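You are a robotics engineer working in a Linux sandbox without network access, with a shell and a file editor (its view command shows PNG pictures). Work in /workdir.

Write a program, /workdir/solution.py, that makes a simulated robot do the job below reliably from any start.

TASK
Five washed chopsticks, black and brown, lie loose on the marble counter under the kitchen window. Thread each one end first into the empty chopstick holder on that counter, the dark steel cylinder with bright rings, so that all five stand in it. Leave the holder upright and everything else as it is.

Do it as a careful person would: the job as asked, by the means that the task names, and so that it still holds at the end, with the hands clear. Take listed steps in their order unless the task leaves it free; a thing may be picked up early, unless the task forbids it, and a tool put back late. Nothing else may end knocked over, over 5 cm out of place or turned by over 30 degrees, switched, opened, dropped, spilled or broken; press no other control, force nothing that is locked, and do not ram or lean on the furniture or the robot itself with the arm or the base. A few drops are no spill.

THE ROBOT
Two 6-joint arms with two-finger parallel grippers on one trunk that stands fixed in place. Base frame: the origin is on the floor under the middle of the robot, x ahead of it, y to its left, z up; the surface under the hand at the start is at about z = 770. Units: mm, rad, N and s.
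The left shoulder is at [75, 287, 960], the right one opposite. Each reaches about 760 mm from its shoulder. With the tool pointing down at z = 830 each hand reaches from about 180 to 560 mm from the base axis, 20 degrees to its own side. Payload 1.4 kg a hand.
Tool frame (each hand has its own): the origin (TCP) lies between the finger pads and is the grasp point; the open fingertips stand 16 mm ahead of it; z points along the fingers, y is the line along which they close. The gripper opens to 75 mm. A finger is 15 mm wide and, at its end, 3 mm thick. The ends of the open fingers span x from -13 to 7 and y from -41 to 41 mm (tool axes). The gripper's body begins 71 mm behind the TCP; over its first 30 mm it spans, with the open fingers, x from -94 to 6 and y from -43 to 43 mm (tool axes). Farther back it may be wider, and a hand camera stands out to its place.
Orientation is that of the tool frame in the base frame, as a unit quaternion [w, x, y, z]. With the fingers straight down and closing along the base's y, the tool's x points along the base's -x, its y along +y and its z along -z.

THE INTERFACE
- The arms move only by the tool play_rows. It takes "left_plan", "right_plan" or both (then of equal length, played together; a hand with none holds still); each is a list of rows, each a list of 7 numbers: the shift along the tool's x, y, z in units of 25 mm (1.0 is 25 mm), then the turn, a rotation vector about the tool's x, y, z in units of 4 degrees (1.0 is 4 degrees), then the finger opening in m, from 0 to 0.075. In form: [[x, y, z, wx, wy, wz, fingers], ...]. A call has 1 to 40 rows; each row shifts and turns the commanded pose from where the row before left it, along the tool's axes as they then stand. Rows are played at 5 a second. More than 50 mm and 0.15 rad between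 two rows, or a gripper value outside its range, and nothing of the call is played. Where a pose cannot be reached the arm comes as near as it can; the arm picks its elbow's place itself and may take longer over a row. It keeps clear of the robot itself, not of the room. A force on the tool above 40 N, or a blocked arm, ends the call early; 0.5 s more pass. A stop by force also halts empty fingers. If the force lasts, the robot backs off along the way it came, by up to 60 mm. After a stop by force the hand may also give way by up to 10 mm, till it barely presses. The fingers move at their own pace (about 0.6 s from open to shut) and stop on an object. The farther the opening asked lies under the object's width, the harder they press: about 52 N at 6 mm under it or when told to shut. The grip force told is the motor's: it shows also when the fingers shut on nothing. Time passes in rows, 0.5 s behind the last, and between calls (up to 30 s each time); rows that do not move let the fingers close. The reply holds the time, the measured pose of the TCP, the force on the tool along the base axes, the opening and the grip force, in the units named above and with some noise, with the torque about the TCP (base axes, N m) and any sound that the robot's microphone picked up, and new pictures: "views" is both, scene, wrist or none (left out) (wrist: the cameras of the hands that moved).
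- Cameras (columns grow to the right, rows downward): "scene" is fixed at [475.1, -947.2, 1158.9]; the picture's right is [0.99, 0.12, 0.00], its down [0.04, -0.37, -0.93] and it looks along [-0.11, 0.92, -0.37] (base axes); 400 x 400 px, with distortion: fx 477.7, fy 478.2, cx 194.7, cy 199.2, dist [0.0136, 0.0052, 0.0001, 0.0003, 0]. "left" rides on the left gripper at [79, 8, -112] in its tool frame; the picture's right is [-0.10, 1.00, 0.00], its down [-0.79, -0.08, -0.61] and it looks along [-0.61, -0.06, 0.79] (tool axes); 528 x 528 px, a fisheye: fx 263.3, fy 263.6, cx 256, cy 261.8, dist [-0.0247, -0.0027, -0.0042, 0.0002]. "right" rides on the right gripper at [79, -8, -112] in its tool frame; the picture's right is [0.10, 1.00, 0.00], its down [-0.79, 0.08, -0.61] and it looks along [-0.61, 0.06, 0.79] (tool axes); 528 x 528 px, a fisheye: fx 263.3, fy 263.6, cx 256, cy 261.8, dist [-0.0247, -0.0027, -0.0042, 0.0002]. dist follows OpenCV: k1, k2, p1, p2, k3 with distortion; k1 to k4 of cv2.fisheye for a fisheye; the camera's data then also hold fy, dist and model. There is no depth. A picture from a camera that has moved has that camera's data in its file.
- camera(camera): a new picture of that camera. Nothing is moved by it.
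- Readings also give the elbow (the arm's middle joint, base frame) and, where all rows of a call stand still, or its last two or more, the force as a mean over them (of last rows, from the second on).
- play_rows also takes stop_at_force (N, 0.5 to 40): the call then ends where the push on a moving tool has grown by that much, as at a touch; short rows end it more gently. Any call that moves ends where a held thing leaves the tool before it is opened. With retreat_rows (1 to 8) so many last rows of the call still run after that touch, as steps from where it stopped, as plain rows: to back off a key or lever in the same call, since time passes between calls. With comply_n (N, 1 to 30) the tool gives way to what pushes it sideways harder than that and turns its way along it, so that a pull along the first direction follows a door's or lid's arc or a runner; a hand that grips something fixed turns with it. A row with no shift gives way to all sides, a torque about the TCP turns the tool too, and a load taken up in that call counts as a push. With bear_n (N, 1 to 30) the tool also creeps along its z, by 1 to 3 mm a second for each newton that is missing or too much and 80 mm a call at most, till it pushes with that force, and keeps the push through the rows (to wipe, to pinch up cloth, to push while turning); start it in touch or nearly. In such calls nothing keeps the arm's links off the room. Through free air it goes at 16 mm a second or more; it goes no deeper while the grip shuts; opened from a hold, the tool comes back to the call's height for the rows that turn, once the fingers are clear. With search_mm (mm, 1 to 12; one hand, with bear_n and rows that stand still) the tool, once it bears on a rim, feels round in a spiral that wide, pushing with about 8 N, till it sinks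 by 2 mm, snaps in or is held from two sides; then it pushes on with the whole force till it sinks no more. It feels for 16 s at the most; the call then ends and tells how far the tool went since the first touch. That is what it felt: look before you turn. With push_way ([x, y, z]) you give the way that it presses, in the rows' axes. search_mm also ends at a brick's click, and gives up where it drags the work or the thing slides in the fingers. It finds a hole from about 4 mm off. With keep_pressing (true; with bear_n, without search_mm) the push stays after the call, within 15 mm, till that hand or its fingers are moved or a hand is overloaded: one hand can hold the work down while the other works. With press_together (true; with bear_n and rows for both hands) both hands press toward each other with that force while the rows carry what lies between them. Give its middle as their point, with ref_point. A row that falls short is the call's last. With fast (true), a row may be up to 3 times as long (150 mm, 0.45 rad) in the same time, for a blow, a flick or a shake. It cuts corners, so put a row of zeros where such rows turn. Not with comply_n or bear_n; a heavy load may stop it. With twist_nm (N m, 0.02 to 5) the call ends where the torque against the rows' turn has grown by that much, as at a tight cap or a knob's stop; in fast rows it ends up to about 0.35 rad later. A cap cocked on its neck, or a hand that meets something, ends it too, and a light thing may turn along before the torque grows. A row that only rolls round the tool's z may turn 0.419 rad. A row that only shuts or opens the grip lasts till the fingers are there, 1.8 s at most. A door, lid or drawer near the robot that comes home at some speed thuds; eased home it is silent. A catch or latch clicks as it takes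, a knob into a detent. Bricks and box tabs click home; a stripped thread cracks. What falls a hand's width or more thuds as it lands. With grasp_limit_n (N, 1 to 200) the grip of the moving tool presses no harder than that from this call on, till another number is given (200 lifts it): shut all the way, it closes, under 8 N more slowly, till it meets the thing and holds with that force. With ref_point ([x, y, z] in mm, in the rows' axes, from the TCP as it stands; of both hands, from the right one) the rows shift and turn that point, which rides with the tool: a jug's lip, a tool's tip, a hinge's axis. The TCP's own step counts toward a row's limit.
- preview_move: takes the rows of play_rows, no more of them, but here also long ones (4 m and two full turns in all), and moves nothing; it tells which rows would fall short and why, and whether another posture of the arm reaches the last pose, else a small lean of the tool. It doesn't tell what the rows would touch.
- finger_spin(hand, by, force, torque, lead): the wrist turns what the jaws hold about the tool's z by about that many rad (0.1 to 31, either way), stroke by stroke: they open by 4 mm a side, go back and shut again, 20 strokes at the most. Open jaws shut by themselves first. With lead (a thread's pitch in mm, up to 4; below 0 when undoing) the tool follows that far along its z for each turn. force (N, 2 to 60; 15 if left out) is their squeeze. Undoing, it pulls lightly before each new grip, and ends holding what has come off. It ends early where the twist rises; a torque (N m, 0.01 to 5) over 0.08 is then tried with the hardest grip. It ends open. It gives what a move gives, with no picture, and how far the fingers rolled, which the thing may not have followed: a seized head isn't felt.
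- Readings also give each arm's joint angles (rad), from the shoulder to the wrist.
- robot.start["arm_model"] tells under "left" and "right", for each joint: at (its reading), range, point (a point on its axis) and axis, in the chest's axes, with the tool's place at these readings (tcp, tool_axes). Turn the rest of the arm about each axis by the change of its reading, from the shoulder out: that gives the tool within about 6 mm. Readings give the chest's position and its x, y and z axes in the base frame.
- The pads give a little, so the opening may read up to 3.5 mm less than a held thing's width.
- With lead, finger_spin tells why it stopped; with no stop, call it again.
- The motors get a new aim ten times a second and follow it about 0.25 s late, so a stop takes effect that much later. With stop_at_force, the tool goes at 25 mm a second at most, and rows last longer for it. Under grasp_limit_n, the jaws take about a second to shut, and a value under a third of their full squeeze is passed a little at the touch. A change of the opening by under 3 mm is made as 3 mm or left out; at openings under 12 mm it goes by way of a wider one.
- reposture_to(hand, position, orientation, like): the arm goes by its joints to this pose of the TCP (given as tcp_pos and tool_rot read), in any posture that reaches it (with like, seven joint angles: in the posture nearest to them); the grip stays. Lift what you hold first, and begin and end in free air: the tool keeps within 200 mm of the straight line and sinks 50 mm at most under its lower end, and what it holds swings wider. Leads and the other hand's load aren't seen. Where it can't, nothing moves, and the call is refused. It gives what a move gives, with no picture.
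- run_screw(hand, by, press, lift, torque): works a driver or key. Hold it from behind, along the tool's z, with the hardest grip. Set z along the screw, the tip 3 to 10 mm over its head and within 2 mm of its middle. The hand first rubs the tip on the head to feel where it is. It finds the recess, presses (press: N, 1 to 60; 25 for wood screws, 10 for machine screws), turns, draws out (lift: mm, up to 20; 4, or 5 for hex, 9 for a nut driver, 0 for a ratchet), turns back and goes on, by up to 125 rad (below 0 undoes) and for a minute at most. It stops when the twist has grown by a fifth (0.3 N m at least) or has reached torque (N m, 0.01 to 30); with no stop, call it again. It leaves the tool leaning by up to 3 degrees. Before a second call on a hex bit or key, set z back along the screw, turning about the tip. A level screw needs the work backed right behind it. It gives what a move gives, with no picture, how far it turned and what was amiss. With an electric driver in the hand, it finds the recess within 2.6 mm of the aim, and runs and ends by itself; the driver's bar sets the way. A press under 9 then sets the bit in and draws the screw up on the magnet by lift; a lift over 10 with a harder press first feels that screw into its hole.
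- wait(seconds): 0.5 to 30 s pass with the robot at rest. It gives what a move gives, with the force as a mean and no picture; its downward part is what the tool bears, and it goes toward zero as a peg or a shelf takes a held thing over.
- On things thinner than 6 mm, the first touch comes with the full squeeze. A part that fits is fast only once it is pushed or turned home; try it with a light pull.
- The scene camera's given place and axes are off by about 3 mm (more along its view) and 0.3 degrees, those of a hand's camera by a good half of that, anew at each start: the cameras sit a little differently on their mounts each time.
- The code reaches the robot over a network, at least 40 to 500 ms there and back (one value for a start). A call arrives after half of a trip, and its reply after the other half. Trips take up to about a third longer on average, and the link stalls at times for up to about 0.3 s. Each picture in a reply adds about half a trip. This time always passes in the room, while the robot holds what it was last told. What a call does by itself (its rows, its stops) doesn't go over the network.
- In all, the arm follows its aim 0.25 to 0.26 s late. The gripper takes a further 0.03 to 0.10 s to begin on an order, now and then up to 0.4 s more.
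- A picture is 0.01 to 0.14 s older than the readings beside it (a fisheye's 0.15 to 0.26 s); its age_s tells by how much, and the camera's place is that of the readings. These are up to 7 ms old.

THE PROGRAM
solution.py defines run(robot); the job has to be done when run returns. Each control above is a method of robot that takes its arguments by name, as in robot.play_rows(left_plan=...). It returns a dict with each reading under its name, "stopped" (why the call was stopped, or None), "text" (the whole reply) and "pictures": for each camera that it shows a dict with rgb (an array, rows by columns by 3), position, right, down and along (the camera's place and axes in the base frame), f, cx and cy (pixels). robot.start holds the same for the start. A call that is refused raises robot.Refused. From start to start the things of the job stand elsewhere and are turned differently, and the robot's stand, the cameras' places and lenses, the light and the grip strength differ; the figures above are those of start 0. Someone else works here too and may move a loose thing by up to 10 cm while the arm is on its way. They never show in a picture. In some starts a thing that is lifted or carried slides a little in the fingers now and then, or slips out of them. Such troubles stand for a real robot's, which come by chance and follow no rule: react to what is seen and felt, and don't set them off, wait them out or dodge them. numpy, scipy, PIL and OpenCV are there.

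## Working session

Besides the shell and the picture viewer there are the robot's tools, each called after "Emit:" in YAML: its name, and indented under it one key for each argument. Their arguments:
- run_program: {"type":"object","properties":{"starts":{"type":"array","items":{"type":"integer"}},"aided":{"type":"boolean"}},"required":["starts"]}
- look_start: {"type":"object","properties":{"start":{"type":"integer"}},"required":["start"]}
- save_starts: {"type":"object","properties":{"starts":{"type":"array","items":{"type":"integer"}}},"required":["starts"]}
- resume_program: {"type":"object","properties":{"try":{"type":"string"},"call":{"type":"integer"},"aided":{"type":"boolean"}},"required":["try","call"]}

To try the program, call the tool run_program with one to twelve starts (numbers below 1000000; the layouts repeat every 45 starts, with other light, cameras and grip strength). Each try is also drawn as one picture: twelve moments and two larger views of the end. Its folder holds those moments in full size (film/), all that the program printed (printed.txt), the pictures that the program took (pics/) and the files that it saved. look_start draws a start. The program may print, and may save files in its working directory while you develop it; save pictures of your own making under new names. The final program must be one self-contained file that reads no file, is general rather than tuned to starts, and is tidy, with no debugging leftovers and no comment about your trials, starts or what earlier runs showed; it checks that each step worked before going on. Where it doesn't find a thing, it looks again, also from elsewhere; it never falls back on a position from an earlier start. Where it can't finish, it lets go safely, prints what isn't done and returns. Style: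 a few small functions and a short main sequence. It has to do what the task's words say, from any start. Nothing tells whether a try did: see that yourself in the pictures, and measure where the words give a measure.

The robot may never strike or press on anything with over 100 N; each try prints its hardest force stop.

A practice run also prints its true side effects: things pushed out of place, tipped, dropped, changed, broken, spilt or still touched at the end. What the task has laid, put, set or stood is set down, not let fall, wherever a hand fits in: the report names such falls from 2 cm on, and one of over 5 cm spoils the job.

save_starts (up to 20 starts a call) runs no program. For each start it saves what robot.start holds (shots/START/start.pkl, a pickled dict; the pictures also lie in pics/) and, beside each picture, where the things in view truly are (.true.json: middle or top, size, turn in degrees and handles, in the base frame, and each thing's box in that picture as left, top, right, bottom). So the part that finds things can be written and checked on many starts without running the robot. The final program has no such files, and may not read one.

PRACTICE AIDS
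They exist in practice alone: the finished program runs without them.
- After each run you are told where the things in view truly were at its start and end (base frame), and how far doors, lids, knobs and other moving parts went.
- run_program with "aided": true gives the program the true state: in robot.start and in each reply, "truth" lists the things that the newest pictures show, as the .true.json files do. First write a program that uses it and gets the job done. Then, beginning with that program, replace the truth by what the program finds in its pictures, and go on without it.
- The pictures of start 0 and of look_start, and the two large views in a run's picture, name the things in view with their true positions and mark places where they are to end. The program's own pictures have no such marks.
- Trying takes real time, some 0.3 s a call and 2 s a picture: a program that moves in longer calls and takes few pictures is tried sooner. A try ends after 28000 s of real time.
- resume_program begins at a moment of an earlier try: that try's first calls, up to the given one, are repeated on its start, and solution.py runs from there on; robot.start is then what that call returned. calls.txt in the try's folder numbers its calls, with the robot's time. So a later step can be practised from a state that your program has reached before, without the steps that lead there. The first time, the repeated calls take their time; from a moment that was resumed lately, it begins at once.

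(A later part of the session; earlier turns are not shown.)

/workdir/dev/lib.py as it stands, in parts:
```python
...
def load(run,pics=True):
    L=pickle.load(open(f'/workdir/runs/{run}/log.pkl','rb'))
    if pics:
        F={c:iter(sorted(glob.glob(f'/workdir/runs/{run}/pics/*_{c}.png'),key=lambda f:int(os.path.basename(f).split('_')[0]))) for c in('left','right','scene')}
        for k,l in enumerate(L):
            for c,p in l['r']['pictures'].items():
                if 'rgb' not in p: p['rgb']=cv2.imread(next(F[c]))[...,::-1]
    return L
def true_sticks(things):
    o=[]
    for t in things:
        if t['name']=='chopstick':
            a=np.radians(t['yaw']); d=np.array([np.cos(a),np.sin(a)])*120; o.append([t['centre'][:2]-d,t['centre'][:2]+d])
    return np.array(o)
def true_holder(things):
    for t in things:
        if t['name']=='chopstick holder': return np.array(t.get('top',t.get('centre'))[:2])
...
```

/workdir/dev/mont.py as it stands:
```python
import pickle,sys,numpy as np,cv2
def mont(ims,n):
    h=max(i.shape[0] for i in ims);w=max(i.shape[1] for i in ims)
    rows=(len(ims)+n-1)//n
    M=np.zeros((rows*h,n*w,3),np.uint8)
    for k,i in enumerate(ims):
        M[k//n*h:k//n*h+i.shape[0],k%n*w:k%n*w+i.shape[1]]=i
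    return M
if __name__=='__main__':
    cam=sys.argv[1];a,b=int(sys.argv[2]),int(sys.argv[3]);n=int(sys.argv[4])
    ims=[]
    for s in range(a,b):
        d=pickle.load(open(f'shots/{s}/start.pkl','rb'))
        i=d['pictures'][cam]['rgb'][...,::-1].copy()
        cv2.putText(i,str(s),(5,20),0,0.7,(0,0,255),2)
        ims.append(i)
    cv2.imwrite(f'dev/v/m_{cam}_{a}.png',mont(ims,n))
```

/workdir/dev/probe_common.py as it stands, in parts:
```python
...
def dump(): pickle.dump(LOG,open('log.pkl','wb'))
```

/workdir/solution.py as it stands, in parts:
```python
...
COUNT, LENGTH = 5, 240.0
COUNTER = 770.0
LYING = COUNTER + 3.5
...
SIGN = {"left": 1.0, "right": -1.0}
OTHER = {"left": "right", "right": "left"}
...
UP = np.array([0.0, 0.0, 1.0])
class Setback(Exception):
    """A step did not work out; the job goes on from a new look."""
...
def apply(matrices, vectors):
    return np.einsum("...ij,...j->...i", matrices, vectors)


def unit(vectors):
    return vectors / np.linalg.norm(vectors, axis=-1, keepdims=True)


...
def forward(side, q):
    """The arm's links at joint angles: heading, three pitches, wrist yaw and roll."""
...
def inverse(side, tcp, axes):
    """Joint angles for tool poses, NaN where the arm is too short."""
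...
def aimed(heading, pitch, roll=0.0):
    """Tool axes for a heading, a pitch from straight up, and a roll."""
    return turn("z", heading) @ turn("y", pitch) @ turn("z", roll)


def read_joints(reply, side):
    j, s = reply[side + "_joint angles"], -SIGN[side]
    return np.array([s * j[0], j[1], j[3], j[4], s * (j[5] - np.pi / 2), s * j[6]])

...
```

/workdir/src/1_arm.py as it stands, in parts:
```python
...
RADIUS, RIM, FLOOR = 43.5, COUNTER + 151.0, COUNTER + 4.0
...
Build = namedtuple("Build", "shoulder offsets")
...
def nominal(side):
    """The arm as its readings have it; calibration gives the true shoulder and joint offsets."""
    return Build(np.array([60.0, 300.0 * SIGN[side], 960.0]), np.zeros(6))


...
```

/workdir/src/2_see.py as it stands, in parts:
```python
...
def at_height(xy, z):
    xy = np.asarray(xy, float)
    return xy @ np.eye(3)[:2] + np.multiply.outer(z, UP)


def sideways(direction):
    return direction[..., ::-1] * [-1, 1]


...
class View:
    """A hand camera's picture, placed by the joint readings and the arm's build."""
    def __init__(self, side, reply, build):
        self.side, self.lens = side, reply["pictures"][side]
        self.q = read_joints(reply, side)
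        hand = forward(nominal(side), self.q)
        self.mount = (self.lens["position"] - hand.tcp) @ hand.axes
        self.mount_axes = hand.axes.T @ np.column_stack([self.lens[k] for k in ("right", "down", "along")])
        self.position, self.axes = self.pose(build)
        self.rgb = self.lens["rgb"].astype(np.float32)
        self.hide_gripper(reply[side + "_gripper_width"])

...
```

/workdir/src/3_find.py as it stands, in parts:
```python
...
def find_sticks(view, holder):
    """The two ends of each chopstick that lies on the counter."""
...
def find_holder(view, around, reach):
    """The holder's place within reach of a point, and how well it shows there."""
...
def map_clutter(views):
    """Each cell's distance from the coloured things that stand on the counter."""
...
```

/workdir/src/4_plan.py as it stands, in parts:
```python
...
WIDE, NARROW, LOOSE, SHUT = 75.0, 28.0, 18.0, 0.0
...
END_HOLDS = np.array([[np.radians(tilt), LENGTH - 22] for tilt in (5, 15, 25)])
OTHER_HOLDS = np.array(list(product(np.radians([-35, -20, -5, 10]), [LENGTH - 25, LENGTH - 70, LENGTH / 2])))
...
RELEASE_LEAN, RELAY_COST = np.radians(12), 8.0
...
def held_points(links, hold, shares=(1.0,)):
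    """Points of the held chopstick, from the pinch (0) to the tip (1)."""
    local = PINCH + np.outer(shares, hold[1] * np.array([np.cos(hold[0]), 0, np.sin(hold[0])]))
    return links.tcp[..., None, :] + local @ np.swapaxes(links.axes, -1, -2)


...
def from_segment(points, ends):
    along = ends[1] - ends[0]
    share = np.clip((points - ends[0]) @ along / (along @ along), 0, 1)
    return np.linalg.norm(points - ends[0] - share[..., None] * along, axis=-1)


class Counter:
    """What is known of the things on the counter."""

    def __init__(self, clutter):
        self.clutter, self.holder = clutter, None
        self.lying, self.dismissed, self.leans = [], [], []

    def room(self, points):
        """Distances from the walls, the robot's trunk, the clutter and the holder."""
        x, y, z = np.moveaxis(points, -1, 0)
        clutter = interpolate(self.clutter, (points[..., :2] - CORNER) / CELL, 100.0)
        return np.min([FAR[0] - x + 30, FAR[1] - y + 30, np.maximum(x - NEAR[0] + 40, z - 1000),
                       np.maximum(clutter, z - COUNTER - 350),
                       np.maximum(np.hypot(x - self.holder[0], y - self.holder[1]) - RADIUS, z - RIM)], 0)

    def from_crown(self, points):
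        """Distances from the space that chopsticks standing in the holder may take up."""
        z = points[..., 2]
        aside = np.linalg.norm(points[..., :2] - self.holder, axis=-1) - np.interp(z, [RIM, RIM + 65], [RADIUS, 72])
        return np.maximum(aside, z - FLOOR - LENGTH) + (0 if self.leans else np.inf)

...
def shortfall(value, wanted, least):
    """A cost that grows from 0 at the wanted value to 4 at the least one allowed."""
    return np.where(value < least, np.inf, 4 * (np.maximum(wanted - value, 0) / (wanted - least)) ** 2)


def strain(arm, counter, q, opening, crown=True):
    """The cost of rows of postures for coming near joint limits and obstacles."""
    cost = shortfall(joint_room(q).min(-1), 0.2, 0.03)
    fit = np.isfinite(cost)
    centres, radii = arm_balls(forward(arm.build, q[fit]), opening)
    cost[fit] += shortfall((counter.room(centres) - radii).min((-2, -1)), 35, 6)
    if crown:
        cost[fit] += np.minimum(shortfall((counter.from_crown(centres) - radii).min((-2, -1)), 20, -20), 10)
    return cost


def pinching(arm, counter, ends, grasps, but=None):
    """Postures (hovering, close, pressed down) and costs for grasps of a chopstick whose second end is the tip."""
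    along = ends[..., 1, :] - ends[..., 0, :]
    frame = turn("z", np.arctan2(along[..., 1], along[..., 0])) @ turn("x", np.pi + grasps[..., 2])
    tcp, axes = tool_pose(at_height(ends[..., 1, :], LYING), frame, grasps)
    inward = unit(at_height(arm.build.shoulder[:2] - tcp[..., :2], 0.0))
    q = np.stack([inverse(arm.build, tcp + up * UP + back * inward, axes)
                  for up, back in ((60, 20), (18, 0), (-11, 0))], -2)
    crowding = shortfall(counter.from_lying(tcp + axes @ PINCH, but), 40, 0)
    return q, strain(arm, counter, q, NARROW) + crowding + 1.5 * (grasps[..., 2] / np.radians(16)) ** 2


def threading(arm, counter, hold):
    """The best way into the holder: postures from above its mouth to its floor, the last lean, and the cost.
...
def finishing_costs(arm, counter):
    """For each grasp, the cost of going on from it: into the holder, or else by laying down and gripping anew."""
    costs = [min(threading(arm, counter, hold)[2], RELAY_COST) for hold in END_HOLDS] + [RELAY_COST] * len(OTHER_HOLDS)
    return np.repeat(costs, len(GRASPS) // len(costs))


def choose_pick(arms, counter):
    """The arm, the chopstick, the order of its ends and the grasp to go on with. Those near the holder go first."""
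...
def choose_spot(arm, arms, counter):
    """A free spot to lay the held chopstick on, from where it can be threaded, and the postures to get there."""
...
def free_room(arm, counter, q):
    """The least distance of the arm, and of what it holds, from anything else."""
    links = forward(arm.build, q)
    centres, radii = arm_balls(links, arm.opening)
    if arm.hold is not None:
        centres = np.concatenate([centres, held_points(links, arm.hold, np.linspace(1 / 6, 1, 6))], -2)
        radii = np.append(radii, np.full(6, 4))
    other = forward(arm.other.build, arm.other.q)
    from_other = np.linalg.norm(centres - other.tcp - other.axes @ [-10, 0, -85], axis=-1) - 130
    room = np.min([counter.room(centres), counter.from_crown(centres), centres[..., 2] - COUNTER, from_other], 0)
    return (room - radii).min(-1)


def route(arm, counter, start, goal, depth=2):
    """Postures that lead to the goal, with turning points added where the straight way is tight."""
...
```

```bash
cd /workdir; python - <<'E'
s=open('src/4_plan.py').read()
s=s.replace('''def strain(arm, counter, q, opening, crown=True):''','''def room_for(arm, counter, points):
    """Distances from all that stands about, the other hand at its resting place included."""
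    resting = [360, -262 * SIGN[arm.side], 1095]
    return np.minimum(counter.room(points), np.linalg.norm(points - resting, axis=-1) - 130)


def strain(arm, counter, q, opening, crown=True):''')
s=s.replace("shortfall((counter.room(centres) - radii).min((-2, -1)), 35, 6)","shortfall((room_for(arm, counter, centres) - radii).min((-2, -1)), 35, 6)")
s=s.replace('''    other = forward(arm.other.build, arm.other.q)
    from_other = np.linalg.norm(centres - other.tcp - other.axes @ [-10, 0, -85], axis=-1) - 130
    room = np.min([counter.room(centres), counter.from_crown(centres), centres[..., 2] - COUNTER, from_other], 0)
''','''    from_crown = counter.from_crown(centres) + np.where(radii < 5, 30, 0)
    room = np.min([room_for(arm, counter, centres), from_crown, centres[..., 2] - COUNTER], 0)
''')
s=s.replace('''    costs = [min(threading(arm, counter, hold)[2], RELAY_COST) for hold in END_HOLDS] + [RELAY_COST] * len(OTHER_HOLDS)
''','''    costs = [min(threading(arm, counter, hold)[2], RELAY_COST + 2) for hold in END_HOLDS]
    costs += [RELAY_COST + 4 * tilt ** 2 + reach / LENGTH for tilt, reach in OTHER_HOLDS]
''')
s=s.replace("((60, 20), (18, 0), (-11, 0))","((60, 20), (18, 0), (-12, 0))")
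s=s.replace('''    def room(self, points):''','''    def update(self, seen):
        """Take in chopsticks that were just seen, in place of earlier sightings of them."""
        for ends in seen:
            if not any(alike(ends, other) for other in self.dismissed):
                self.lying = [other for other in self.lying if not alike(ends, other)] + [ends]

    def forget(self, ends):
        self.lying = [other for other in self.lying if other is not ends]

    def room(self, points):''')
s=s.replace('''class Counter:''','''def alike(a, b):
    """Whether two sightings are of the same lying chopstick."""
    return abs((a[1] - a[0]) @ (b[1] - b[0])) > 0.98 * LENGTH ** 2 and from_segment(a.mean(0), b) < 15


class Counter:''')
open('src/4_plan.py','w').write(s)
E
cat > src/5_do.py <<'E'


# ---------------------------------------------------------------- moving

REST = (420, 210, 1040, -42, 125, 0)
LOOKOUTS = ((290, 270, 1080, 0, 156, 0), (370, 230, 1000, -15, 172, 75), (400, 230, 1000, -15, 168, -75),
            (470, 90, 1090, -28, 135, 0), REST)


def steps_between(links):
    """The shifts and turns, in the tool's own axes, from each pose to the next."""
    back = np.swapaxes(links.axes[:-1], -1, -2)
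    return apply(back, np.diff(links.tcp, axis=0)), Rotation.from_matrix(back @ links.axes[1:]).as_rotvec()


class Arm:
    """One arm: where it was last sent, what it reads, and how it holds a chopstick."""

    def __init__(self, robot, side):
        self.robot, self.side, self.build = robot, side, nominal(side)
        self.reply, self.opening, self.hold = robot.start, WIDE, None
        self.aim = self.q

    @property
    def q(self):
        return read_joints(self.reply, self.side)

    @property
    def links(self):
        return forward(self.build, self.q)

    @property
    def gripping(self):
        return self.opening == SHUT and 1.2 < self.reply[self.side + "_gripper_width"] < 9

    def posture(self, x, y, z, heading, pitch, roll):
        """The posture for a pose that is given in degrees and for the left arm, mirrored for the right."""
        sign = SIGN[self.side]
        return inverse(self.build, np.array([x, y * sign, z]), aimed(*np.radians([heading * sign, pitch, roll * sign])))

    def follow(self, postures, stride=40.0):
        """Go through postures on straight joint paths, at up to stride mm a row."""
        if not np.all(np.isfinite(postures)):
            raise Setback("a pose is out of reach")
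        path = [self.aim]
        for goal in postures:
            shifts, turns = steps_between(forward(nominal(self.side), np.linspace(path[-1], goal, 21)))
            count = 20 * max(np.linalg.norm(shifts, axis=1).max(), 300 * np.linalg.norm(turns, axis=1).max()) / stride
            path += [*np.linspace(path[-1], goal, int(count) + 2)[1:], goal]
        shifts, turns = steps_between(forward(nominal(self.side), np.array([*path, path[-1]])))
        rows = np.column_stack([shifts / 25, np.degrees(turns) / 4, np.full(len(shifts), self.opening / 1000)])
        for first in range(0, len(rows), 40):
            self.reply = self.robot.play_rows(**{self.side + "_plan": rows[first:first + 40].tolist()})
            note('aim', side=self.side, q=path[min(first + 40, len(path) - 1)])
            if self.reply["stopped"]:
                self.aim = self.q
                raise Setback(f"the {self.side} arm stopped: {self.reply['stopped']}")
        self.aim = path[-1]

    def travel(self, counter, goal):
        way = [self.aim, *route(self, counter, self.aim, goal)]
        room = free_room(self, counter, np.linspace(way[:-1], way[1:], 40))
        note('travel', room=room.min(), ends=(room[0, 0], room[-1, -1]), vias=len(way) - 2)
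        if room.min() < min(room[0, 0], room[-1, -1], 10) - 10:
            raise Setback("there is no free way")
        self.follow(way[1:])

    def shifted(self, q, by):
        links = forward(self.build, q)
        return inverse(self.build, links.tcp + by, links.axes)

    def shift(self, *moves, stride=12.0):
        self.follow([self.shifted(self.aim, by) for by in np.cumsum(moves, 0)], stride)

    def lower_to_touch(self, step, most):
        """Step down until the hand no longer follows."""
        for _ in range(int(most / step)):
            height = self.links.tcp[2]
            self.shift(-step * UP)
            if height - self.links.tcp[2] < 0.35 * step:
                return

    def grip(self, opening):
        self.opening = opening
        self.follow([self.aim, self.aim])

    def look(self):
        return View(self.side, self.robot.camera(camera=self.side), self.build)


# ---------------------------------------------------------------- the job

def first_look(robot, arms):
    """Look the counter over with both hands, calibrate the arms on the pictures, and note what is there."""
    views = [View(side, robot.start, nominal(side)) for side in arms]
    for arm in arms.values():
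        arm.follow([arm.posture(*LOOKOUTS[0])])
    for arm, pose in product(arms.values(), LOOKOUTS):
        arm.follow([arm.posture(*pose)])
        views.append(arm.look())
    for side, build in calibrate(views).items():
        arms[side].build = build
    counter = Counter(map_clutter(views))
    take_stock(counter, views)
    return counter


def take_stock(counter, views):
    """Note the holder and the lying chopsticks; of several sightings the closest counts."""
    place, likeness = max((find_holder(view, [620, 0], 240) for view in views), key=lambda found: found[1])
    if likeness < 0.8:
        raise Setback("the holder is not in sight")
    sightings = [(np.linalg.norm(at_height(ends.mean(0), LYING) - view.position), ends)
                 for view in views for ends in find_sticks(view, place)]
    counter.holder, counter.lying = place, []
    counter.update([ends for _, ends in sorted(sightings, key=lambda sighting: -sighting[0])])
    note('stock', holder=place, lying=counter.lying)


def look_again(arms, counter):
    views = []
    for arm, pose in product(arms.values(), LOOKOUTS):
        arm.travel(counter, arm.posture(*pose))
        views.append(arm.look())
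    take_stock(counter, views)


def touch_down(arm, close):
    """From a posture just above the counter, correct the sideways miss and go down until the fingertips touch."""
    arm.follow([close], 12)
    wanted = forward(arm.build, close).tcp
    miss = wanted - arm.links.tcp
    arm.shift(at_height(miss[:2], miss[2] - 14), stride=6)
    arm.lower_to_touch(6, 30)
    note('touch', miss=miss, off=arm.links.tcp - wanted + 18 * UP)
    if arm.links.tcp[2] > wanted[2] - 8:
        raise Setback("the fingers met something above the counter")


def pick_up(arm, counter, ends, order, grasp):
    arm.travel(counter, pinching(arm, counter, ends[::order], grasp[None], ends)[0][0, 0])
    seen = find_sticks(arm.look(), counter.holder)
    note('hover', ends=ends[::order], seen=seen)
    counter.forget(ends)
    counter.update(seen)
    found = next((new for new in counter.lying if alike(new, ends)), None)
    if found is None:
        raise Setback("the chopstick is no longer where it was seen")
    order = 1 if (found[1] - found[0]) @ (ends[1] - ends[0]) * order > 0 else -1
    (hover, close, _), cost = (part[0] for part in pinching(arm, counter, found[::order], grasp[None], found))
    if np.isinf(cost):
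        raise Setback("the chopstick needs another grasp")
    arm.opening = NARROW
    arm.follow([hover])
    touch_down(arm, close)
    arm.grip(SHUT)
    note('shut', ends=found[::order], grasp=grasp, side=arm.side)
    if not arm.gripping:
        raise Setback("the fingers shut on nothing")
    counter.forget(found)
    arm.hold = grasp[:2]
    arm.follow([close, hover], 10)
    note('lifted', side=arm.side, hold=arm.hold)
    if not arm.gripping:
        raise Setback("the chopstick did not come up")


def lay_down(arm, arms, counter):
    spot, (hover, close, _) = choose_spot(arm, arms, counter)
    arm.travel(counter, hover)
    touch_down(arm, close)
    arm.hold = None
    arm.grip(NARROW)
    arm.follow([close, hover], 12)
    counter.update([spot])
    note('laid', ends=spot)


def holder_stayed(watcher, counter):
    """Look at the holder and note its place; tells whether that is where it was thought to be."""
    place, likeness = find_holder(watcher.look(), counter.holder, 130)
    if likeness < 0.7:
        raise Setback("the holder is not in sight")
    moved, counter.holder = np.linalg.norm(place - counter.holder), place
    return moved < 10


def thread_in(arm, watcher, counter):
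    for _ in range(4):
        way, lean, cost = threading(arm, counter, arm.hold)
        if np.isinf(cost):
            raise Setback("the holder is out of this arm's reach")
        arm.travel(counter, way[0])
        note('above', side=arm.side, hold=arm.hold, way=way, lean=lean, cost=cost)
        if holder_stayed(watcher, counter):
            break
    else:
        raise Setback("the holder's place is not clear")
    arm.follow(way[1:3], 14)
    note('entered', side=arm.side, hold=arm.hold)
    if not holder_stayed(watcher, counter):
        arm.follow(way[1::-1], 14)
        return thread_in(arm, watcher, counter)
    arm.follow(way[3:-1], 12)
    arm.lower_to_touch(8, 72)
    note('bottom', side=arm.side, hold=arm.hold, tip=held_points(arm.links, arm.hold)[0], holder=counter.holder)
    if not arm.gripping:
        raise Setback("the chopstick slipped out")
    arm.hold = None
    arm.grip(LOOSE)
    counter.leans.append(lean)
    back = unit(at_height(arm.links.axes[:2, 2], 0.0))
    arm.shift(-25 * back + 25 * UP, -35 * back + 45 * UP)
    note('released', side=arm.side)


def go_to_rest(arm, counter):
    arm.opening, arm.hold = WIDE, None
    arm.travel(counter, arm.posture(*REST))


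def recover(arm, arms, counter):
    """After a setback: lay down what is still held, and withdraw."""
    if arm.hold is not None and arm.gripping:
        lay_down(arm, arms, counter)
    elif arm.links.tcp[2] < COUNTER + 50:
        arm.grip(NARROW)
        arm.shift(50 * UP)
    go_to_rest(arm, counter)


def move_one(arms, counter):
    """Take one chopstick a step on: into the holder, or to a spot from where it can get there."""
    arm, ends, order, grasp = choose_pick(arms, counter)
    try:
        pick_up(arm, counter, ends, order, grasp)
        if grasp[1] == END_HOLDS[0, 1] and threading(arm, counter, arm.hold)[2] < RELAY_COST + 2:
            thread_in(arm, arms[OTHER[arm.side]], counter)
        else:
            lay_down(arm, arms, counter)
        go_to_rest(arm, counter)
    except Setback as setback:
        print("Trying again:", setback)
        note('setback', why=str(setback))
        recover(arm, arms, counter)
        counter.lying = []


def run(robot):
    arms = {side: Arm(robot, side) for side in SIGN}
    counter = first_look(robot, arms)
    for _ in range(14):
        if not counter.lying:
            look_again(arms, counter)
        if not counter.lying:
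            break
        move_one(arms, counter)
    print(f"{len(counter.leans)} of {COUNT} chopsticks were put into the holder.")
E
cat > dev/wrap.py <<'E'


# ---- dev wrapper
import pickle as _pk, traceback as _tb, time as _tm
_run = run
_LOG = []
_R = []
SPY = %SPY%
class _Rec:
    def __init__(s, robot):
        s._r = robot; s.Refused = robot.Refused; s.start = robot.start
        _LOG.append(dict(name='start', args={}, r=robot.start, notes=[])); _R.append(s)
    def __getattr__(s, n):
        def f(**k):
            r = getattr(s._r, n)(**k)
            _LOG.append(dict(name=n, args=k, r=r, notes=[]))
            return r
        return f
def note(tag, **k):
    if tag == 'run': return
    _LOG[-1]['notes'].append((tag, k))
    if tag in SPY: _R[0].camera(camera='scene'); _LOG[-1]['notes'].append(('spy', dict(tag=tag, **k)))
_cal = calibrate
def calibrate(views):
    b = _cal(views); note('builds', **{k: tuple(v) for k, v in b.items()}); return b
def run(robot):
    try:
        _run(_Rec(robot))
    except Exception:
        print(_tb.format_exc()[-900:])
    finally:
        for l in _LOG:
            l['r'] = dict(l['r']); l['r']['pictures'] = {c: {a: b for a, b in p.items() if a != 'rgb'} for c, p in l['r'].get('pictures', {}).items()}
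        _pk.dump(_LOG, open('log.pkl', 'wb'))
E
cat > dev/mk.sh <<'E'
#!/bin/bash
# usage: dev/mk.sh "('lifted','above')"
cd /workdir; cat src/*.py > solution.py; sed "s/%SPY%/${1:-()}/" dev/wrap.py >> solution.py; python -c "import ast;ast.parse(open('solution.py').read())"; wc -l solution.py
E
chmod +x dev/mk.sh; dev/mk.sh "('lifted','above','bottom','released','setback','laid')"; python - <<'E'
exec(open('/workdir/dev/lib.py').read())
for s in SIGN:
    g=SIGN[s]; q=inverse(nominal(s),np.array([420,210*g,1040.]),aimed(*np.radians([-42*g,125,0]))); l=forward(nominal(s),q); print(l.tcp+l.axes@[-10,0,-85])
E
python dev/simplan.py | awk '{print substr($0,1,330)}' | grep -E "RELAY|UNRE" | grep -oE "^[0-9]+ |[lr]\([^|]*RELAY[^|]*|UNRE.*" | paste -sd' ' | fold -w 200
```

```text
899 solution.py
[ 372.52  252.75 1096.95]
[ 372.52 -252.75 1096.95]
1  l(-5,120,-8)0.4 0:45/45 RELAY 0:35/45 [ 480 -124  360   84] 1.2  4  l(-20,120,0)0.1 0:59/59 RELAY 1:41/59 [ 520 -164  400   44] 1.2  5  l(-35,120,-8)0.4 0:53/53 RELAY 0:37/58 [ 439 -178  481   58] 
2.9  6  l(-20,120,8)0.4 0:53/53 RELAY 1:41/58 [ 552 -137  368   17] 1.4  7  l(-5,120,0)0.0 0:59/59 RELAY 0:59/59 [592 297 408 143] 1.0  8  l(-20,120,-8)1.3 2:15/15 RELAY 1:25/25 [552 297 368 143] 1.0 
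 11  l(-5,120,0)0.0 0:54/54 RELAY 1:42/42 [441 -98 399 138] 1.0  12  l(-35,120,0)0.0 0:58/58 RELAY 0:41/58 [ 592 -177  408  -23] 2.0  13  l(-20,120,0)0.0 1:46/46 RELAY 1:46/46 [592 217 408  63] 1.2  1
5  r(-5,120,0)0.0 0:59/59 RELAY 0:59/59 [ 480   44  360 -164] 2.2  16  l(-5,120,0)0.0 0:52/52 RELAY 1:40/42 [481 -18 439 218] 0.9  17  l(-35,120,0)0.0 0:58/58 RELAY 1:41/54 [ 592 -177  408  -23] 1.1  
19  l(-20,120,8)0.4 0:53/53 RELAY 1:45/58 [ 520 -164  400   44] 1.5  20  l(-20,120,0)0.0 0:59/59 RELAY 0:59/59 [592 257 408 103] 1.5  21  l(-35,120,0)0.0 0:58/58 RELAY 0:54/58 [521 -18 479 218] 2.3  2
3  l(-5,120,0)0.0 0:59/59 RELAY 0:49/59 [481 -98 439 138] 1.3  24  l(-20,120,0)0.0 0:37/37 RELAY 0:37/37 [592 177 408  23] 1.3  25  l(-5,120,0)0.2 2:29/29 RELAY 2:29/29 [481 -18 439 218] 1.0  27  l(-5
,120,8)0.4 0:47/47 RELAY 0:41/41 [560 244 440  36] 0.9  28  l(-5,120,16)1.5 0:48/48 RELAY 0:55/57 [521 338 479 102] 1.2 
```

```bash
cd /workdir; sed -i 's/resting = \[360, -262 \* SIGN\[arm.side\], 1095\]/resting = [372, -253 * SIGN[arm.side], 1097]/' src/4_plan.py; dev/mk.sh "('lifted','above','bottom','released','setback','laid')"
```

```text
899 solution.py
```

Emit:
run_program:
  starts: [0,1]
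  aided: true

```text
start 0: the program ran to its end; ended at 6 s after 4 calls; force stops 0; side effects: none; picture: runs/007_start0/film.png
truly, at the start (base frame, mm): chopstick middle [303.0, 241.0, 773.0], turned 89.0 degrees; chopstick holder top [569.0, -10.0, 773.0], turned 0.0 degrees; chopstick middle [392.0, 131.0, 773.0], turned -95.0 degrees; chopstick middle [462.0, 223.0, 773.0], turned -89.0 degrees; chopstick middle [388.0, -382.0, 773.0], turned 91.0 degrees; chopstick middle [477.0, -202.0, 773.0], turned -85.0 degrees; chopstick holder middle [569.0, -10.0, 845.0], turned 0.0 degrees; cooking oil bottle middle [430.0, 450.0, 920.0], turned -59.0 degrees
truly, at the end (base frame, mm): chopstick middle [303.0, 241.0, 773.0], turned 89.0 degrees; chopstick holder top [569.0, -10.0, 773.0], turned 0.0 degrees; chopstick middle [392.0, 131.0, 773.0], turned -95.0 degrees; chopstick middle [462.0, 223.0, 773.0], turned -89.0 degrees; chopstick middle [388.0, -382.0, 773.0], turned 91.0 degrees; chopstick middle [477.0, -202.0, 773.0], turned -85.0 degrees; cooking oil bottle middle [430.0, 450.0, 920.0], turned -59.0 degrees; bottle brush middle [655.0, 421.0, 931.0], turned -1.0 degrees; plastic ladle middle [673.0, 387.0, 939.0], turned -1.0 degrees; dough slab middle [400.0, -580.0, 781.0], turned 0.0 degrees
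Traceback (most recent call last):
  File "solution.py", line 893, in run
    _run(_Rec(robot))
    ~~~~^^^^^^^^^^^^^
  File "solution.py", line 858, in run
    counter = first_look(robot, arms)
  File "solution.py", line 707, in first_look
    views.append(arm.look())
                 ~~~~~~~~^^
  File "solution.py", line 695, in look
    return View(self.side, self.robot.camera(camera=self.side), self.build)
  File "solution.py", line 128, in __init__
    self.q = read_joints(reply, side)
             ~~~~~~~~~~~^^^^^^^^^^^^^
  File "solution.py", line 100, in read_joints
    j, s = reply[side + "_joint angles"], -SIGN[side]
           ~~~~~^^^^^^^^^^^^^^^^^^^^^^^^
KeyError: 'left_joint angles'

start 1: the program ran to its end; ended at 6 s after 4 calls; force stops 0; side effects: none; picture: runs/007_start1/film.png
truly, at the start (base frame, mm): chopstick middle [320.0, 145.0, 773.0], turned -80.0 degrees; chopstick holder top [640.0, 0.0, 773.0], turned 0.0 degrees; chopstick middle [411.0, 214.0, 773.0], turned -85.0 degrees; chopstick middle [540.0, 153.0, 773.0], turned -34.0 degrees; chopstick middle [477.0, -283.0, 773.0], turned 89.0 degrees; chopstick middle [510.0, -260.0, 773.0], turned -90.0 degrees; chopstick holder middle [640.0, 0.0, 845.0], turned 0.0 degrees; dough slab middle [400.0, -480.0, 781.0], turned 0.0 degrees
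truly, at the end (base frame, mm): chopstick middle [320.0, 145.0, 773.0], turned -80.0 degrees; chopstick holder top [640.0, 0.0, 773.0], turned 0.0 degrees; chopstick middle [411.0, 214.0, 773.0], turned -85.0 degrees; chopstick middle [540.0, 153.0, 773.0], turned -34.0 degrees; chopstick middle [477.0, -283.0, 773.0], turned 89.0 degrees; chopstick middle [510.0, -260.0, 773.0], turned -90.0 degrees; cooking oil bottle middle [430.0, 550.0, 920.0], turned -59.0 degrees; dough slab middle [400.0, -480.0, 781.0], turned 0.0 degrees; bottle brush middle [655.0, 521.0, 931.0], turned -1.0 degrees; plastic ladle middle [673.0, 487.0, 939.0], turned -1.0 degrees
Traceback (most recent call last):
  File "solution.py", line 893, in run
    _run(_Rec(robot))
    ~~~~^^^^^^^^^^^^^
  File "solution.py", line 858, in run
    counter = first_look(robot, arms)
  File "solution.py", line 707, in first_look
    views.append(arm.look())
                 ~~~~~~~~^^
  File "solution.py", line 695, in look
    return View(self.side, self.robot.camera(camera=self.side), self.build)
  File "solution.py", line 128, in __init__
    self.q = read_joints(reply, side)
             ~~~~~~~~~~~^^^^^^^^^^^^^
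  File "solution.py", line 100, in read_joints
    j, s = reply[side + "_joint angles"], -SIGN[side]
           ~~~~~^^^^^^^^^^^^^^^^^^^^^^^^
KeyError: 'left_joint angles'
```

```bash
cd /workdir; python - <<'E'
s=open('src/5_do.py').read()
s=s.replace("return View(self.side, self.robot.camera(camera=self.side), self.build)","return View(self.side, {**self.reply, **self.robot.camera(camera=self.side)}, self.build)")
open('src/5_do.py','w').write(s)
E
dev/mk.sh "('lifted','above','bottom','released','setback','laid')"
```

```text
899 solution.py
```

Emit:
run_program:
  starts: [0,1]
  aided: true

```text
start 0: the program ran to its end; ended at 313 s after 174 calls; force stops 0; side effects: none; picture: runs/008_start0/film.png
truly, at the start (base frame, mm): chopstick middle [303.0, 241.0, 773.0], turned 89.0 degrees; chopstick holder top [569.0, -10.0, 773.0], turned 0.0 degrees; chopstick middle [392.0, 131.0, 773.0], turned -95.0 degrees; chopstick middle [462.0, 223.0, 773.0], turned -89.0 degrees; chopstick middle [388.0, -382.0, 773.0], turned 91.0 degrees; chopstick middle [477.0, -202.0, 773.0], turned -85.0 degrees; chopstick holder middle [569.0, -10.0, 845.0], turned 0.0 degrees; cooking oil bottle middle [430.0, 450.0, 920.0], turned -59.0 degrees
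truly, at the end (base frame, mm): chopstick middle [561.0, -34.0, 886.0], turned 121.0 degrees; chopstick holder top [569.0, -10.0, 773.0], turned 0.0 degrees; chopstick middle [580.0, -29.0, 886.0], turned 140.0 degrees; chopstick middle [571.0, -37.0, 886.0], turned -39.0 degrees; chopstick middle [588.0, 3.0, 885.0], turned 45.0 degrees; chopstick middle [592.0, -16.0, 884.0], turned 24.0 degrees; bottle brush middle [655.0, 421.0, 931.0], turned -1.0 degrees; cooking oil bottle middle [430.0, 450.0, 920.0], turned -59.0 degrees; plastic ladle middle [673.0, 387.0, 939.0], turned -1.0 degrees; chopstick holder middle [569.0, -10.0, 845.0], turned 0.0 degrees; utensil pot middle [685.0, 420.0, 870.0], turned 0.0 degrees; dough slab middle [400.0, -580.0, 781.0], turned 0.0 degrees
truly, parts that move: noodle machine gap dial turns from 0 (shut) to 120 (open) degrees: 0 at the start, 0 to 0 on the way, 0 at the end; pan drawer slides from 0 (shut) to 499 (open) mm: 0 at the start, 0 to 0 on the way, 0 at the end; first kitchen window slides from 0 (shut) to 535 (open) mm: 0 at the start, 0 to 0 on the way, 0 at the end
5 of 5 chopsticks were put into the holder.

start 1: the program ran to its end; ended at 355 s after 194 calls; force stops 0; side effects: none; picture: runs/008_start1/film.png
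truly, at the start (base frame, mm): chopstick middle [320.0, 145.0, 773.0], turned -80.0 degrees; chopstick holder top [640.0, 0.0, 773.0], turned 0.0 degrees; chopstick middle [411.0, 214.0, 773.0], turned -85.0 degrees; chopstick middle [540.0, 153.0, 773.0], turned -34.0 degrees; chopstick middle [477.0, -283.0, 773.0], turned 89.0 degrees; chopstick middle [510.0, -260.0, 773.0], turned -90.0 degrees; chopstick holder middle [640.0, 0.0, 845.0], turned 0.0 degrees; dough slab middle [400.0, -480.0, 781.0], turned 0.0 degrees
truly, at the end (base frame, mm): chopstick middle [658.0, 7.0, 884.0], turned -169.0 degrees; chopstick holder top [640.0, 0.0, 773.0], turned 0.0 degrees; chopstick middle [616.0, -13.0, 887.0], turned -99.0 degrees; chopstick middle [661.0, -1.0, 890.0], turned 24.0 degrees; chopstick middle [668.0, -5.0, 889.0], turned 27.0 degrees; chopstick middle [656.0, 13.0, 884.0], turned 11.0 degrees; plastic ladle middle [673.0, 487.0, 939.0], turned -1.0 degrees; bottle brush middle [655.0, 521.0, 931.0], turned -1.0 degrees; chopstick holder middle [640.0, 0.0, 845.0], turned 0.0 degrees; cooking oil bottle middle [430.0, 550.0, 920.0], turned -59.0 degrees; dough slab middle [400.0, -480.0, 781.0], turned 0.0 degrees; noodle machine gap dial middle [580.0, -541.0, 875.0], turned to 0.0 degrees (shut 0.0, open 120.0); utensil pot middle [685.0, 520.0, 870.0], turned 0.0 degrees
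truly, parts that move: noodle machine gap dial turns from 0 (shut) to 120 (open) degrees: 0 at the start, 0 to 0 on the way, 0 at the end; pan drawer slides from 0 (shut) to 499 (open) mm: 0 at the start, 0 to 0 on the way, 0 at the end; noodle machine crank turns from 0 (shut) to 360 (open) degrees: 0 at the start, 0 to 0 on the way, 0 at the end; first kitchen window slides from 0 (shut) to 535 (open) mm: 0 at the start, 0 to 0 on the way, 0 at the end; plate cupboard door turns from 0 (shut) to 100 (open) degrees: 0 at the start, 0 to 0 on the way, 0 at the end; spring scale pan slides from -1 (shut) to 22 (open) mm: 0 at the start, 0 to 0 on the way, 0 at the end
5 of 5 chopsticks were put into the holder.
```

```bash
cd /workdir; cat > dev/an.py <<'E'
exec(open('/workdir/dev/lib.py').read())
def f(a,n=0): return '['+' '.join(('%.'+str(n)+'f')%x for x in np.ravel(a))+']'
def an(run,full=True):
    L=load(run,False); B=None; last={}; print('==',run,len(L),'calls')
    for i,l in enumerate(L):
        r=l['r']
        if 'left_joint angles' in r: R=r
        if r.get('stopped'): print(i,'STOP',r['stopped'],r['text'][:0])
        if 'sound' in r: print(i,'SOUND',r['sound'])
        for tag,k in l['notes']:
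            t='%3d %3.0fs %s '%(i,R['clock'],tag)
            if tag=='builds': B={s:Build(*b) for s,b in k.items()}; print(t,{s:f(np.degrees(b.offsets),1) for s,b in B.items()})
            elif tag=='setback': print(t,k['why'])
            elif not full: continue
            elif tag=='stock': print(t,f(k['holder']),[f(e) for e in k['lying']])
            elif tag=='pick': print(t,k['side'],f(k['ends']),f(np.degrees(k['grasp'][[0,2]])),k['grasp'][1],'%.1f'%k['cost'])
            elif tag=='travel':
                if k['room']<20: print(t,'%.0f'%k['room'],f(k['ends']),k['vias'])
            elif tag=='hover':
                T=true_sticks(r.get('truth') or []); o=''
                for e in k['seen']:
                    if alike(e,k['ends']):
                        if (e[1]-e[0])@(k['ends'][1]-k['ends'][0])<0: e=e[::-1]
                        o+=' shift'+f(e[0]-k['ends'][0])
                        for u in T:
                            if alike(e,u):
                                d=unit(e[1]-e[0]); u=u if (u[1]-u[0])@d>0 else u[::-1]; o+=' err along %.0f side %.0f %.0f'%((e[0]-u[0])@d,(e[0]-u[0])@sideways(d),(e[1]-u[1])@sideways(d))
                print(t,len(k['seen']),o)
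            elif tag=='touch': print(t,f(k['miss']),f(k['off']))
            elif tag in('shut','lifted'): print(t,R[k['side']+'_gripper_width'],end='; ' if tag=='shut' else '\n')
            elif tag=='holder' and B: 
                H=true_holder(r.get('truth') or []); print(t,f(k['best']),'%.2f'%k['score'],H)
            elif tag=='bottom': print(t,f(k['tip']-[*k['holder'],FLOOR]),R[k['side']+'_gripper_width'])
            elif tag=='above': print(t,f(k['lean'],1),'%.1f'%k['cost'])
            elif tag=='spy':
                T=[u for u in r.get('truth') or [] if u['name']=='chopstick']
                if 'hold' in k:
                    P=held_points(forward(B[k['side']],read_joints(R,k['side'])),k['hold'],[1-120/k['hold'][1],1-240/k['hold'][1],1])
                    u=min(T,key=lambda u:np.linalg.norm(u['centre']-P[0]),default=None)
                    if u: print('         truth',k['tag'],'d',f(u['centre']-P[0]),'z',u['foot_top_z'],'exp',f(sorted(P[1:,2])))
                elif k['tag'] in('released','setback'):
                    H=true_holder(r['truth']); print('         truth',H,[f(np.r_[u['centre'][:2]-H,u['foot_top_z']]) for u in T if u['centre'][2]>780 or k['tag']=='setback'] if H is not None else T)
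if __name__=='__main__':
    for run in sys.argv[1:]: an(run)
E
python dev/an.py 008_start0 008_start1
```

```text
== 008_start0 175 calls
 22  37s builds  {'left': '[-0.5 -0.1 -0.0 -0.4 -4.3 2.6]', 'right': '[-0.0 -0.3 -0.2 -0.2 -0.9 0.1]'}
 22  37s holder  [571 -7 -1] 0.67 [569. -10.]
 22  37s holder  [532 1 0] 0.28 [569. -10.]
 22  37s holder  [569 -7 -1] 1.36 [569. -10.]
 22  37s holder  [729 -222 1] 0.44 [569. -10.]
 22  37s holder  [569 -7 -1] 1.12 [569. -10.]
 22  37s holder  [569 -6 -1] 1.17 [569. -10.]
 22  37s holder  [570 -6 0] 1.53 [569. -10.]
 22  37s holder  [569 -9 -1] 1.33 [569. -10.]
 22  37s holder  [423 -6 0] 0.37 [569. -10.]
 22  37s holder  [568 -10 -1] 1.13 [569. -10.]
 22  37s holder  [569 -10 -1] 1.00 [569. -10.]
 22  37s holder  [571 -9 -1] 1.49 [569. -10.]
 22  37s stock  [570 -6] ['[389 -262 396 -502]', '[303 361 301 121]', '[469 -82 491 -321]', '[383 10 400 249]', '[464 103 457 343]']
 22  37s pick  right [491 -321 469 -82] [25 0] 218.0 -1.8
 24  54s hover  1  shift[-6 -1] err along -0 side 2 2
 29  61s touch  [1 1 -4] [3 -1 3]
 30  63s shut  5.1;  31  66s lifted  5.1
         truth lifted d [0 3 -5] z [822.0, 829.0] exp [829 830]
 33  72s above  [0.9 0.5] 0.4
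         truth above d [-0 2 -7] z [1010.0, 1247.0] exp [1017 1252]
 35  72s holder  [572 -4 0] 1.53 [569. -10.]
 37  76s holder  [572 -4 0] 1.54 [569. -10.]
 43  86s bottom  [-18 -13 7] 5.1
         truth bottom d [-2 -1 -6] z [774.0, 1010.0] exp [781 1016]
         truth [569. -10.] ['[16 10 774 991]']
 48  94s pick  left [464 103 457 343] [5 -8] 218.0 -0.4
 50  97s hover  3  shift[2 -3] err along -3 side -2 -0
 55 105s touch  [3 1 -4] [2 -2 1]
 56 107s shut  4.8;  57 110s lifted  4.8
         truth lifted d [1 6 0] z [824.0, 832.0] exp [827 828]
 59 116s above  [0.9 -0.5] 0.7
         truth above d [-5 2 -6] z [1022.0, 1262.0] exp [1028 1268]
 61 116s holder  [574 -8 0] 1.50 [569. -10.]
 63 120s holder  [574 -9 1] 1.51 [569. -10.]
 70 131s bottom  [-11 10 6] 4.8
         truth bottom d [-7 2 -6] z [774.0, 1010.0] exp [780 1016]
         truth [569. -10.] ['[6 2 774 1010]', '[17 6 774 992]']
 75 140s pick  left [303 119 304 359] [25 0] 218.0 0.6
 77 144s hover  2  shift[-3 1] err along -1 side 1 1
 82 151s touch  [3 1 -2] [2 -1 1]
 83 153s shut  5.1;  84 156s lifted  5.1
         truth lifted d [2 3 -1] z [824.0, 832.0] exp [829 830]
 86 162s above  [0.6 -0.8] 0.6
         truth above d [-6 -1 -0] z [1017.0, 1255.0] exp [1019 1254]
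 88 162s holder  [574 -8 0] 1.50 [569. -10.]
 90 166s holder  [574 -8 0] 1.49 [569. -10.]
 96 176s bottom  [-13 14 2] 5.1
         truth bottom d [-4 1 -1] z [774.0, 1009.0] exp [776 1010]
         truth [569. -10.] ['[2 -14 774 997]', '[4 -23 774 998]', '[21 -5 774 993]']
101 184s pick  right [389 -262 396 -502] [25 0] 218.0 0.6
103 188s hover  1  shift[-3 1] err along -1 side -0 4
107 195s touch  [4 0 -2] [2 2 3]
108 197s shut  5.1; 109 200s lifted  5.1
         truth lifted d [-2 -4 -3] z [823.0, 831.0] exp [829 830]
111 205s above  [0.6 0.8] 0.6
         truth above d [-0 1 -6] z [1016.0, 1253.0] exp [1023 1257]
113 205s holder  [572 -3 -1] 1.52 [569. -10.]
115 209s holder  [571 -2 0] 1.52 [569. -10.]
121 220s bottom  [-8 -18 7] 5.1
         truth bottom d [-2 -3 -7] z [774.0, 1010.0] exp [781 1016]
         truth [569. -10.] ['[-7 -23 774 997]', '[2 -26 774 997]', '[17 14 774 996]', '[23 -6 774 995]']
126 228s pick  left [401 249 382 10] [5 0] 218.0 0.6
128 234s hover  1  shift[-5 -2] err along 3 side -5 -3
134 242s touch  [3 -1 0] [5 0 -1]
135 244s shut  4.8; 136 247s lifted  4.8
         truth lifted d [1 2 0] z [827.0, 834.0] exp [830 831]
138 254s above  [1.0 -0.2] 0.9
         truth above d [-4 0 -3] z [1023.0, 1263.0] exp [1026 1266]
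140 254s holder  [574 -9 0] 1.50 [569. -10.]
142 257s holder  [574 -9 0] 1.51 [569. -10.]
149 268s bottom  [-17 8 4] 4.8
         truth bottom d [-4 -0 -3] z [774.0, 1011.0] exp [778 1013]
         truth [569. -10.] ['[-8 -24 774 998]', '[11 -19 774 998]', '[2 -27 774 997]', '[19 13 774 996]', '[23 -6 774 995]']
174 313s holder  [567 -7 -2] 1.41 [569. -10.]
174 313s holder  [761 -200 0] 0.48 [569. -10.]
174 313s holder  [568 -8 -1] 1.25 [569. -10.]
174 313s holder  [571 -8 -1] 1.16 [569. -10.]
174 313s holder  [571 -3 0] 1.52 [569. -10.]
174 313s holder  [565 -13 -1] 1.32 [569. -10.]
174 313s holder  [741 137 0] 0.44 [569. -10.]
174 313s holder  [566 -13 -2] 1.13 [569. -10.]
174 313s holder  [572 -8 -1] 1.03 [569. -10.]
174 313s holder  [574 -8 0] 1.51 [569. -10.]
174 313s stock  [571 -3] []
== 008_start1 195 calls
 22  38s builds  {'left': '[0.4 -0.0 -0.1 -2.4 0.6 -1.4]', 'right': '[-0.2 -0.2 -0.2 -2.0 0.6 -0.5]'}
 22  38s holder  [475 -214 0] 0.63 [640.   0.]
 22  38s holder  [451 -206 2] 0.33 [640.   0.]
 22  38s holder  [641 -4 -1] 1.12 [640.   0.]
 22  38s holder  [641 -3 -2] 1.16 [640.   0.]
 22  38s holder  [641 -2 -3] 1.18 [640.   0.]
 22  38s holder  [639 -1 -1] 1.17 [640.   0.]
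 22  38s holder  [641 -3 -1] 1.52 [640.   0.]
 22  38s holder  [640 -3 -1] 1.19 [640.   0.]
 22  38s holder  [640 -5 -1] 1.03 [640.   0.]
 22  38s holder  [642 -3 -4] 1.27 [640.   0.]
 22  38s holder  [639 -4 -1] 1.12 [640.   0.]
 22  38s holder  [641 -4 -1] 1.48 [640.   0.]
 22  38s stock  [641 -3] ['[644 81 446 217]', '[508 -380 511 -141]', '[479 -164 474 -404]', '[423 92 405 331]', '[304 262 343 25]']
 22  38s pick  right [508 -380 511 -141] [15 0] 218.0 0.8
 24  54s hover  1  shift[-5 -1] err along -1 side 7 4
 29  62s touch  [1 -1 -4] [4 -2 1]
 30  64s shut  4.8;  31  67s lifted  4.8
         truth lifted d [2 3 -2] z [823.0, 830.0] exp [828 830]
 33  73s above  [1.0 -0.2] 1.0
         truth above d [-0 1 -6] z [1004.0, 1241.0] exp [1011 1247]
 35  73s holder  [643 -1 0] 1.52 [640.   0.]
 37  77s holder  [644 -2 -1] 1.51 [640.   0.]
 44  89s bottom  [-14 6 7] 4.8
         truth bottom d [-6 1 -7] z [774.0, 1011.0] exp [781 1017]
         truth [640.   0.] ['[18 -1 774 993]']
 49  98s pick  left [423 92 405 331] [15 0] 218.0 1.0
 51 102s hover  3  shift[-4 -1] err along -3 side 3 -2
 56 109s touch  [3 -0 -3] [2 -3 2]
 57 111s shut  4.8;  58 114s lifted  4.8
         truth lifted d [-1 6 -2] z [822.0, 830.0] exp [827 828]
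 60 120s above  [0.4 -0.9] 1.0
         truth above d [-3 -2 -7] z [1016.0, 1253.0] exp [1025 1260]
 62 120s holder  [643 -5 0] 1.48 [640.   0.]
 64 124s holder  [644 -4 -1] 1.49 [640.   0.]
 70 135s bottom  [-4 15 8] 4.8
         truth bottom d [-5 4 -7] z [774.0, 1010.0] exp [782 1017]
         truth [640.   0.] ['[4 -6 774 1010]', '[17 -6 774 993]']
 75 144s pick  left [300 263 339 26] [15 0] 218.0 1.0
 77 149s hover  2  shift[-1 -2] err along 2 side 0 -2
 82 157s touch  [-1 0 -2] [1 -0 -1]
 83 159s shut  4.8;  84 162s lifted  4.8
         truth lifted d [1 1 -1] z [827.0, 835.0] exp [831 833]
 86 168s above  [1.0 0.2] 1.0
         truth above d [-2 -3 -2] z [1022.0, 1258.0] exp [1025 1259]
 88 168s holder  [646 -2 -2] 1.48 [640.   0.]
 90 172s holder  [646 -2 -2] 1.47 [640.   0.]
 98 185s bottom  [-9 -10 2] 4.8
         truth bottom d [-6 2 -2] z [774.0, 1011.0] exp [776 1013]
         truth [640.   0.] ['[20 -4 774 992]', '[-17 -18 774 997]', '[17 6 774 992]']
102 190s travel  15 [15 126] 2
103 194s pick  right [479 -164 474 -404] [15 0] 218.0 1.0
105 198s hover  1  shift[1 3] err along -2 side 1 1
110 206s touch  [3 0 -3] [4 3 1]
111 208s shut  4.8; 112 210s lifted  4.8
         truth lifted d [1 -4 -1] z [822.0, 829.0] exp [827 827]
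114 217s above  [0.4 0.9] 1.0
         truth above d [-1 -1 -5] z [1019.0, 1256.0] exp [1025 1260]
116 217s holder  [644 -2 -1] 1.51 [640.   0.]
118 220s holder  [644 -2 -1] 1.51 [640.   0.]
125 232s bottom  [4 -12 6] 4.8
         truth bottom d [-6 -5 -6] z [774.0, 1010.0] exp [780 1016]
         truth [640.   0.] ['[19 4 774 994]', '[-22 -14 774 999]', '[8 1 774 1010]', '[16 11 774 993]']
130 241s pick  left [635 83 437 218] [-5 -8] 120.0 6.0
132 244s hover  1  shift[6 -2] err along -4 side 3 0
136 251s touch  [2 -1 -5] [4 -1 4]
137 252s shut  4.8; 138 255s lifted  4.8
         truth lifted d [-7 4 -3] z [820.0, 828.0] exp [826 828]
143 263s touch  [2 -2 -4] [3 -2 4]
147 271s pick  right [480 -124 360 84] [5 0] 218.0 1.3
149 275s hover  1  shift[-4 7] err along 3 side 2 2
154 283s touch  [1 0 -3] [4 1 1]
155 285s shut  4.8; 156 288s lifted  4.8
         truth lifted d [-1 -1 -1] z [824.0, 831.0] exp [828 829]
158 294s above  [0.7 0.7] 1.3
         truth above d [-4 2 -3] z [1022.0, 1258.0] exp [1026 1260]
160 294s holder  [644 -1 -1] 1.47 [640.   0.]
162 298s holder  [642 0 0] 1.47 [640.   0.]
169 310s bottom  [-8 -10 5] 4.8
         truth bottom d [-4 -3 -5] z [774.0, 1011.0] exp [779 1015]
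         truth [640.   0.] ['[18 7 774 995]', '[-24 -13 774 999]', '[21 -1 774 1005]', '[28 -5 774 1004]', '[16 13 774 993]']
194 355s holder  [634 1 -2] 0.85 [640.   0.]
194 355s holder  [636 -1 -1] 1.07 [640.   0.]
194 355s holder  [639 1 -3] 1.25 [640.   0.]
194 355s holder  [645 -4 -2] 1.20 [640.   0.]
194 355s holder  [644 -1 -1] 1.49 [640.   0.]
194 355s holder  [636 -8 -2] 0.99 [640.   0.]
194 355s holder  [642 0 -2] 1.01 [640.   0.]
194 355s holder  [636 -4 -4] 1.28 [640.   0.]
194 355s holder  [643 -2 -1] 1.15 [640.   0.]
194 355s holder  [644 -4 -1] 1.46 [640.   0.]
194 355s stock  [644 -1] []
```

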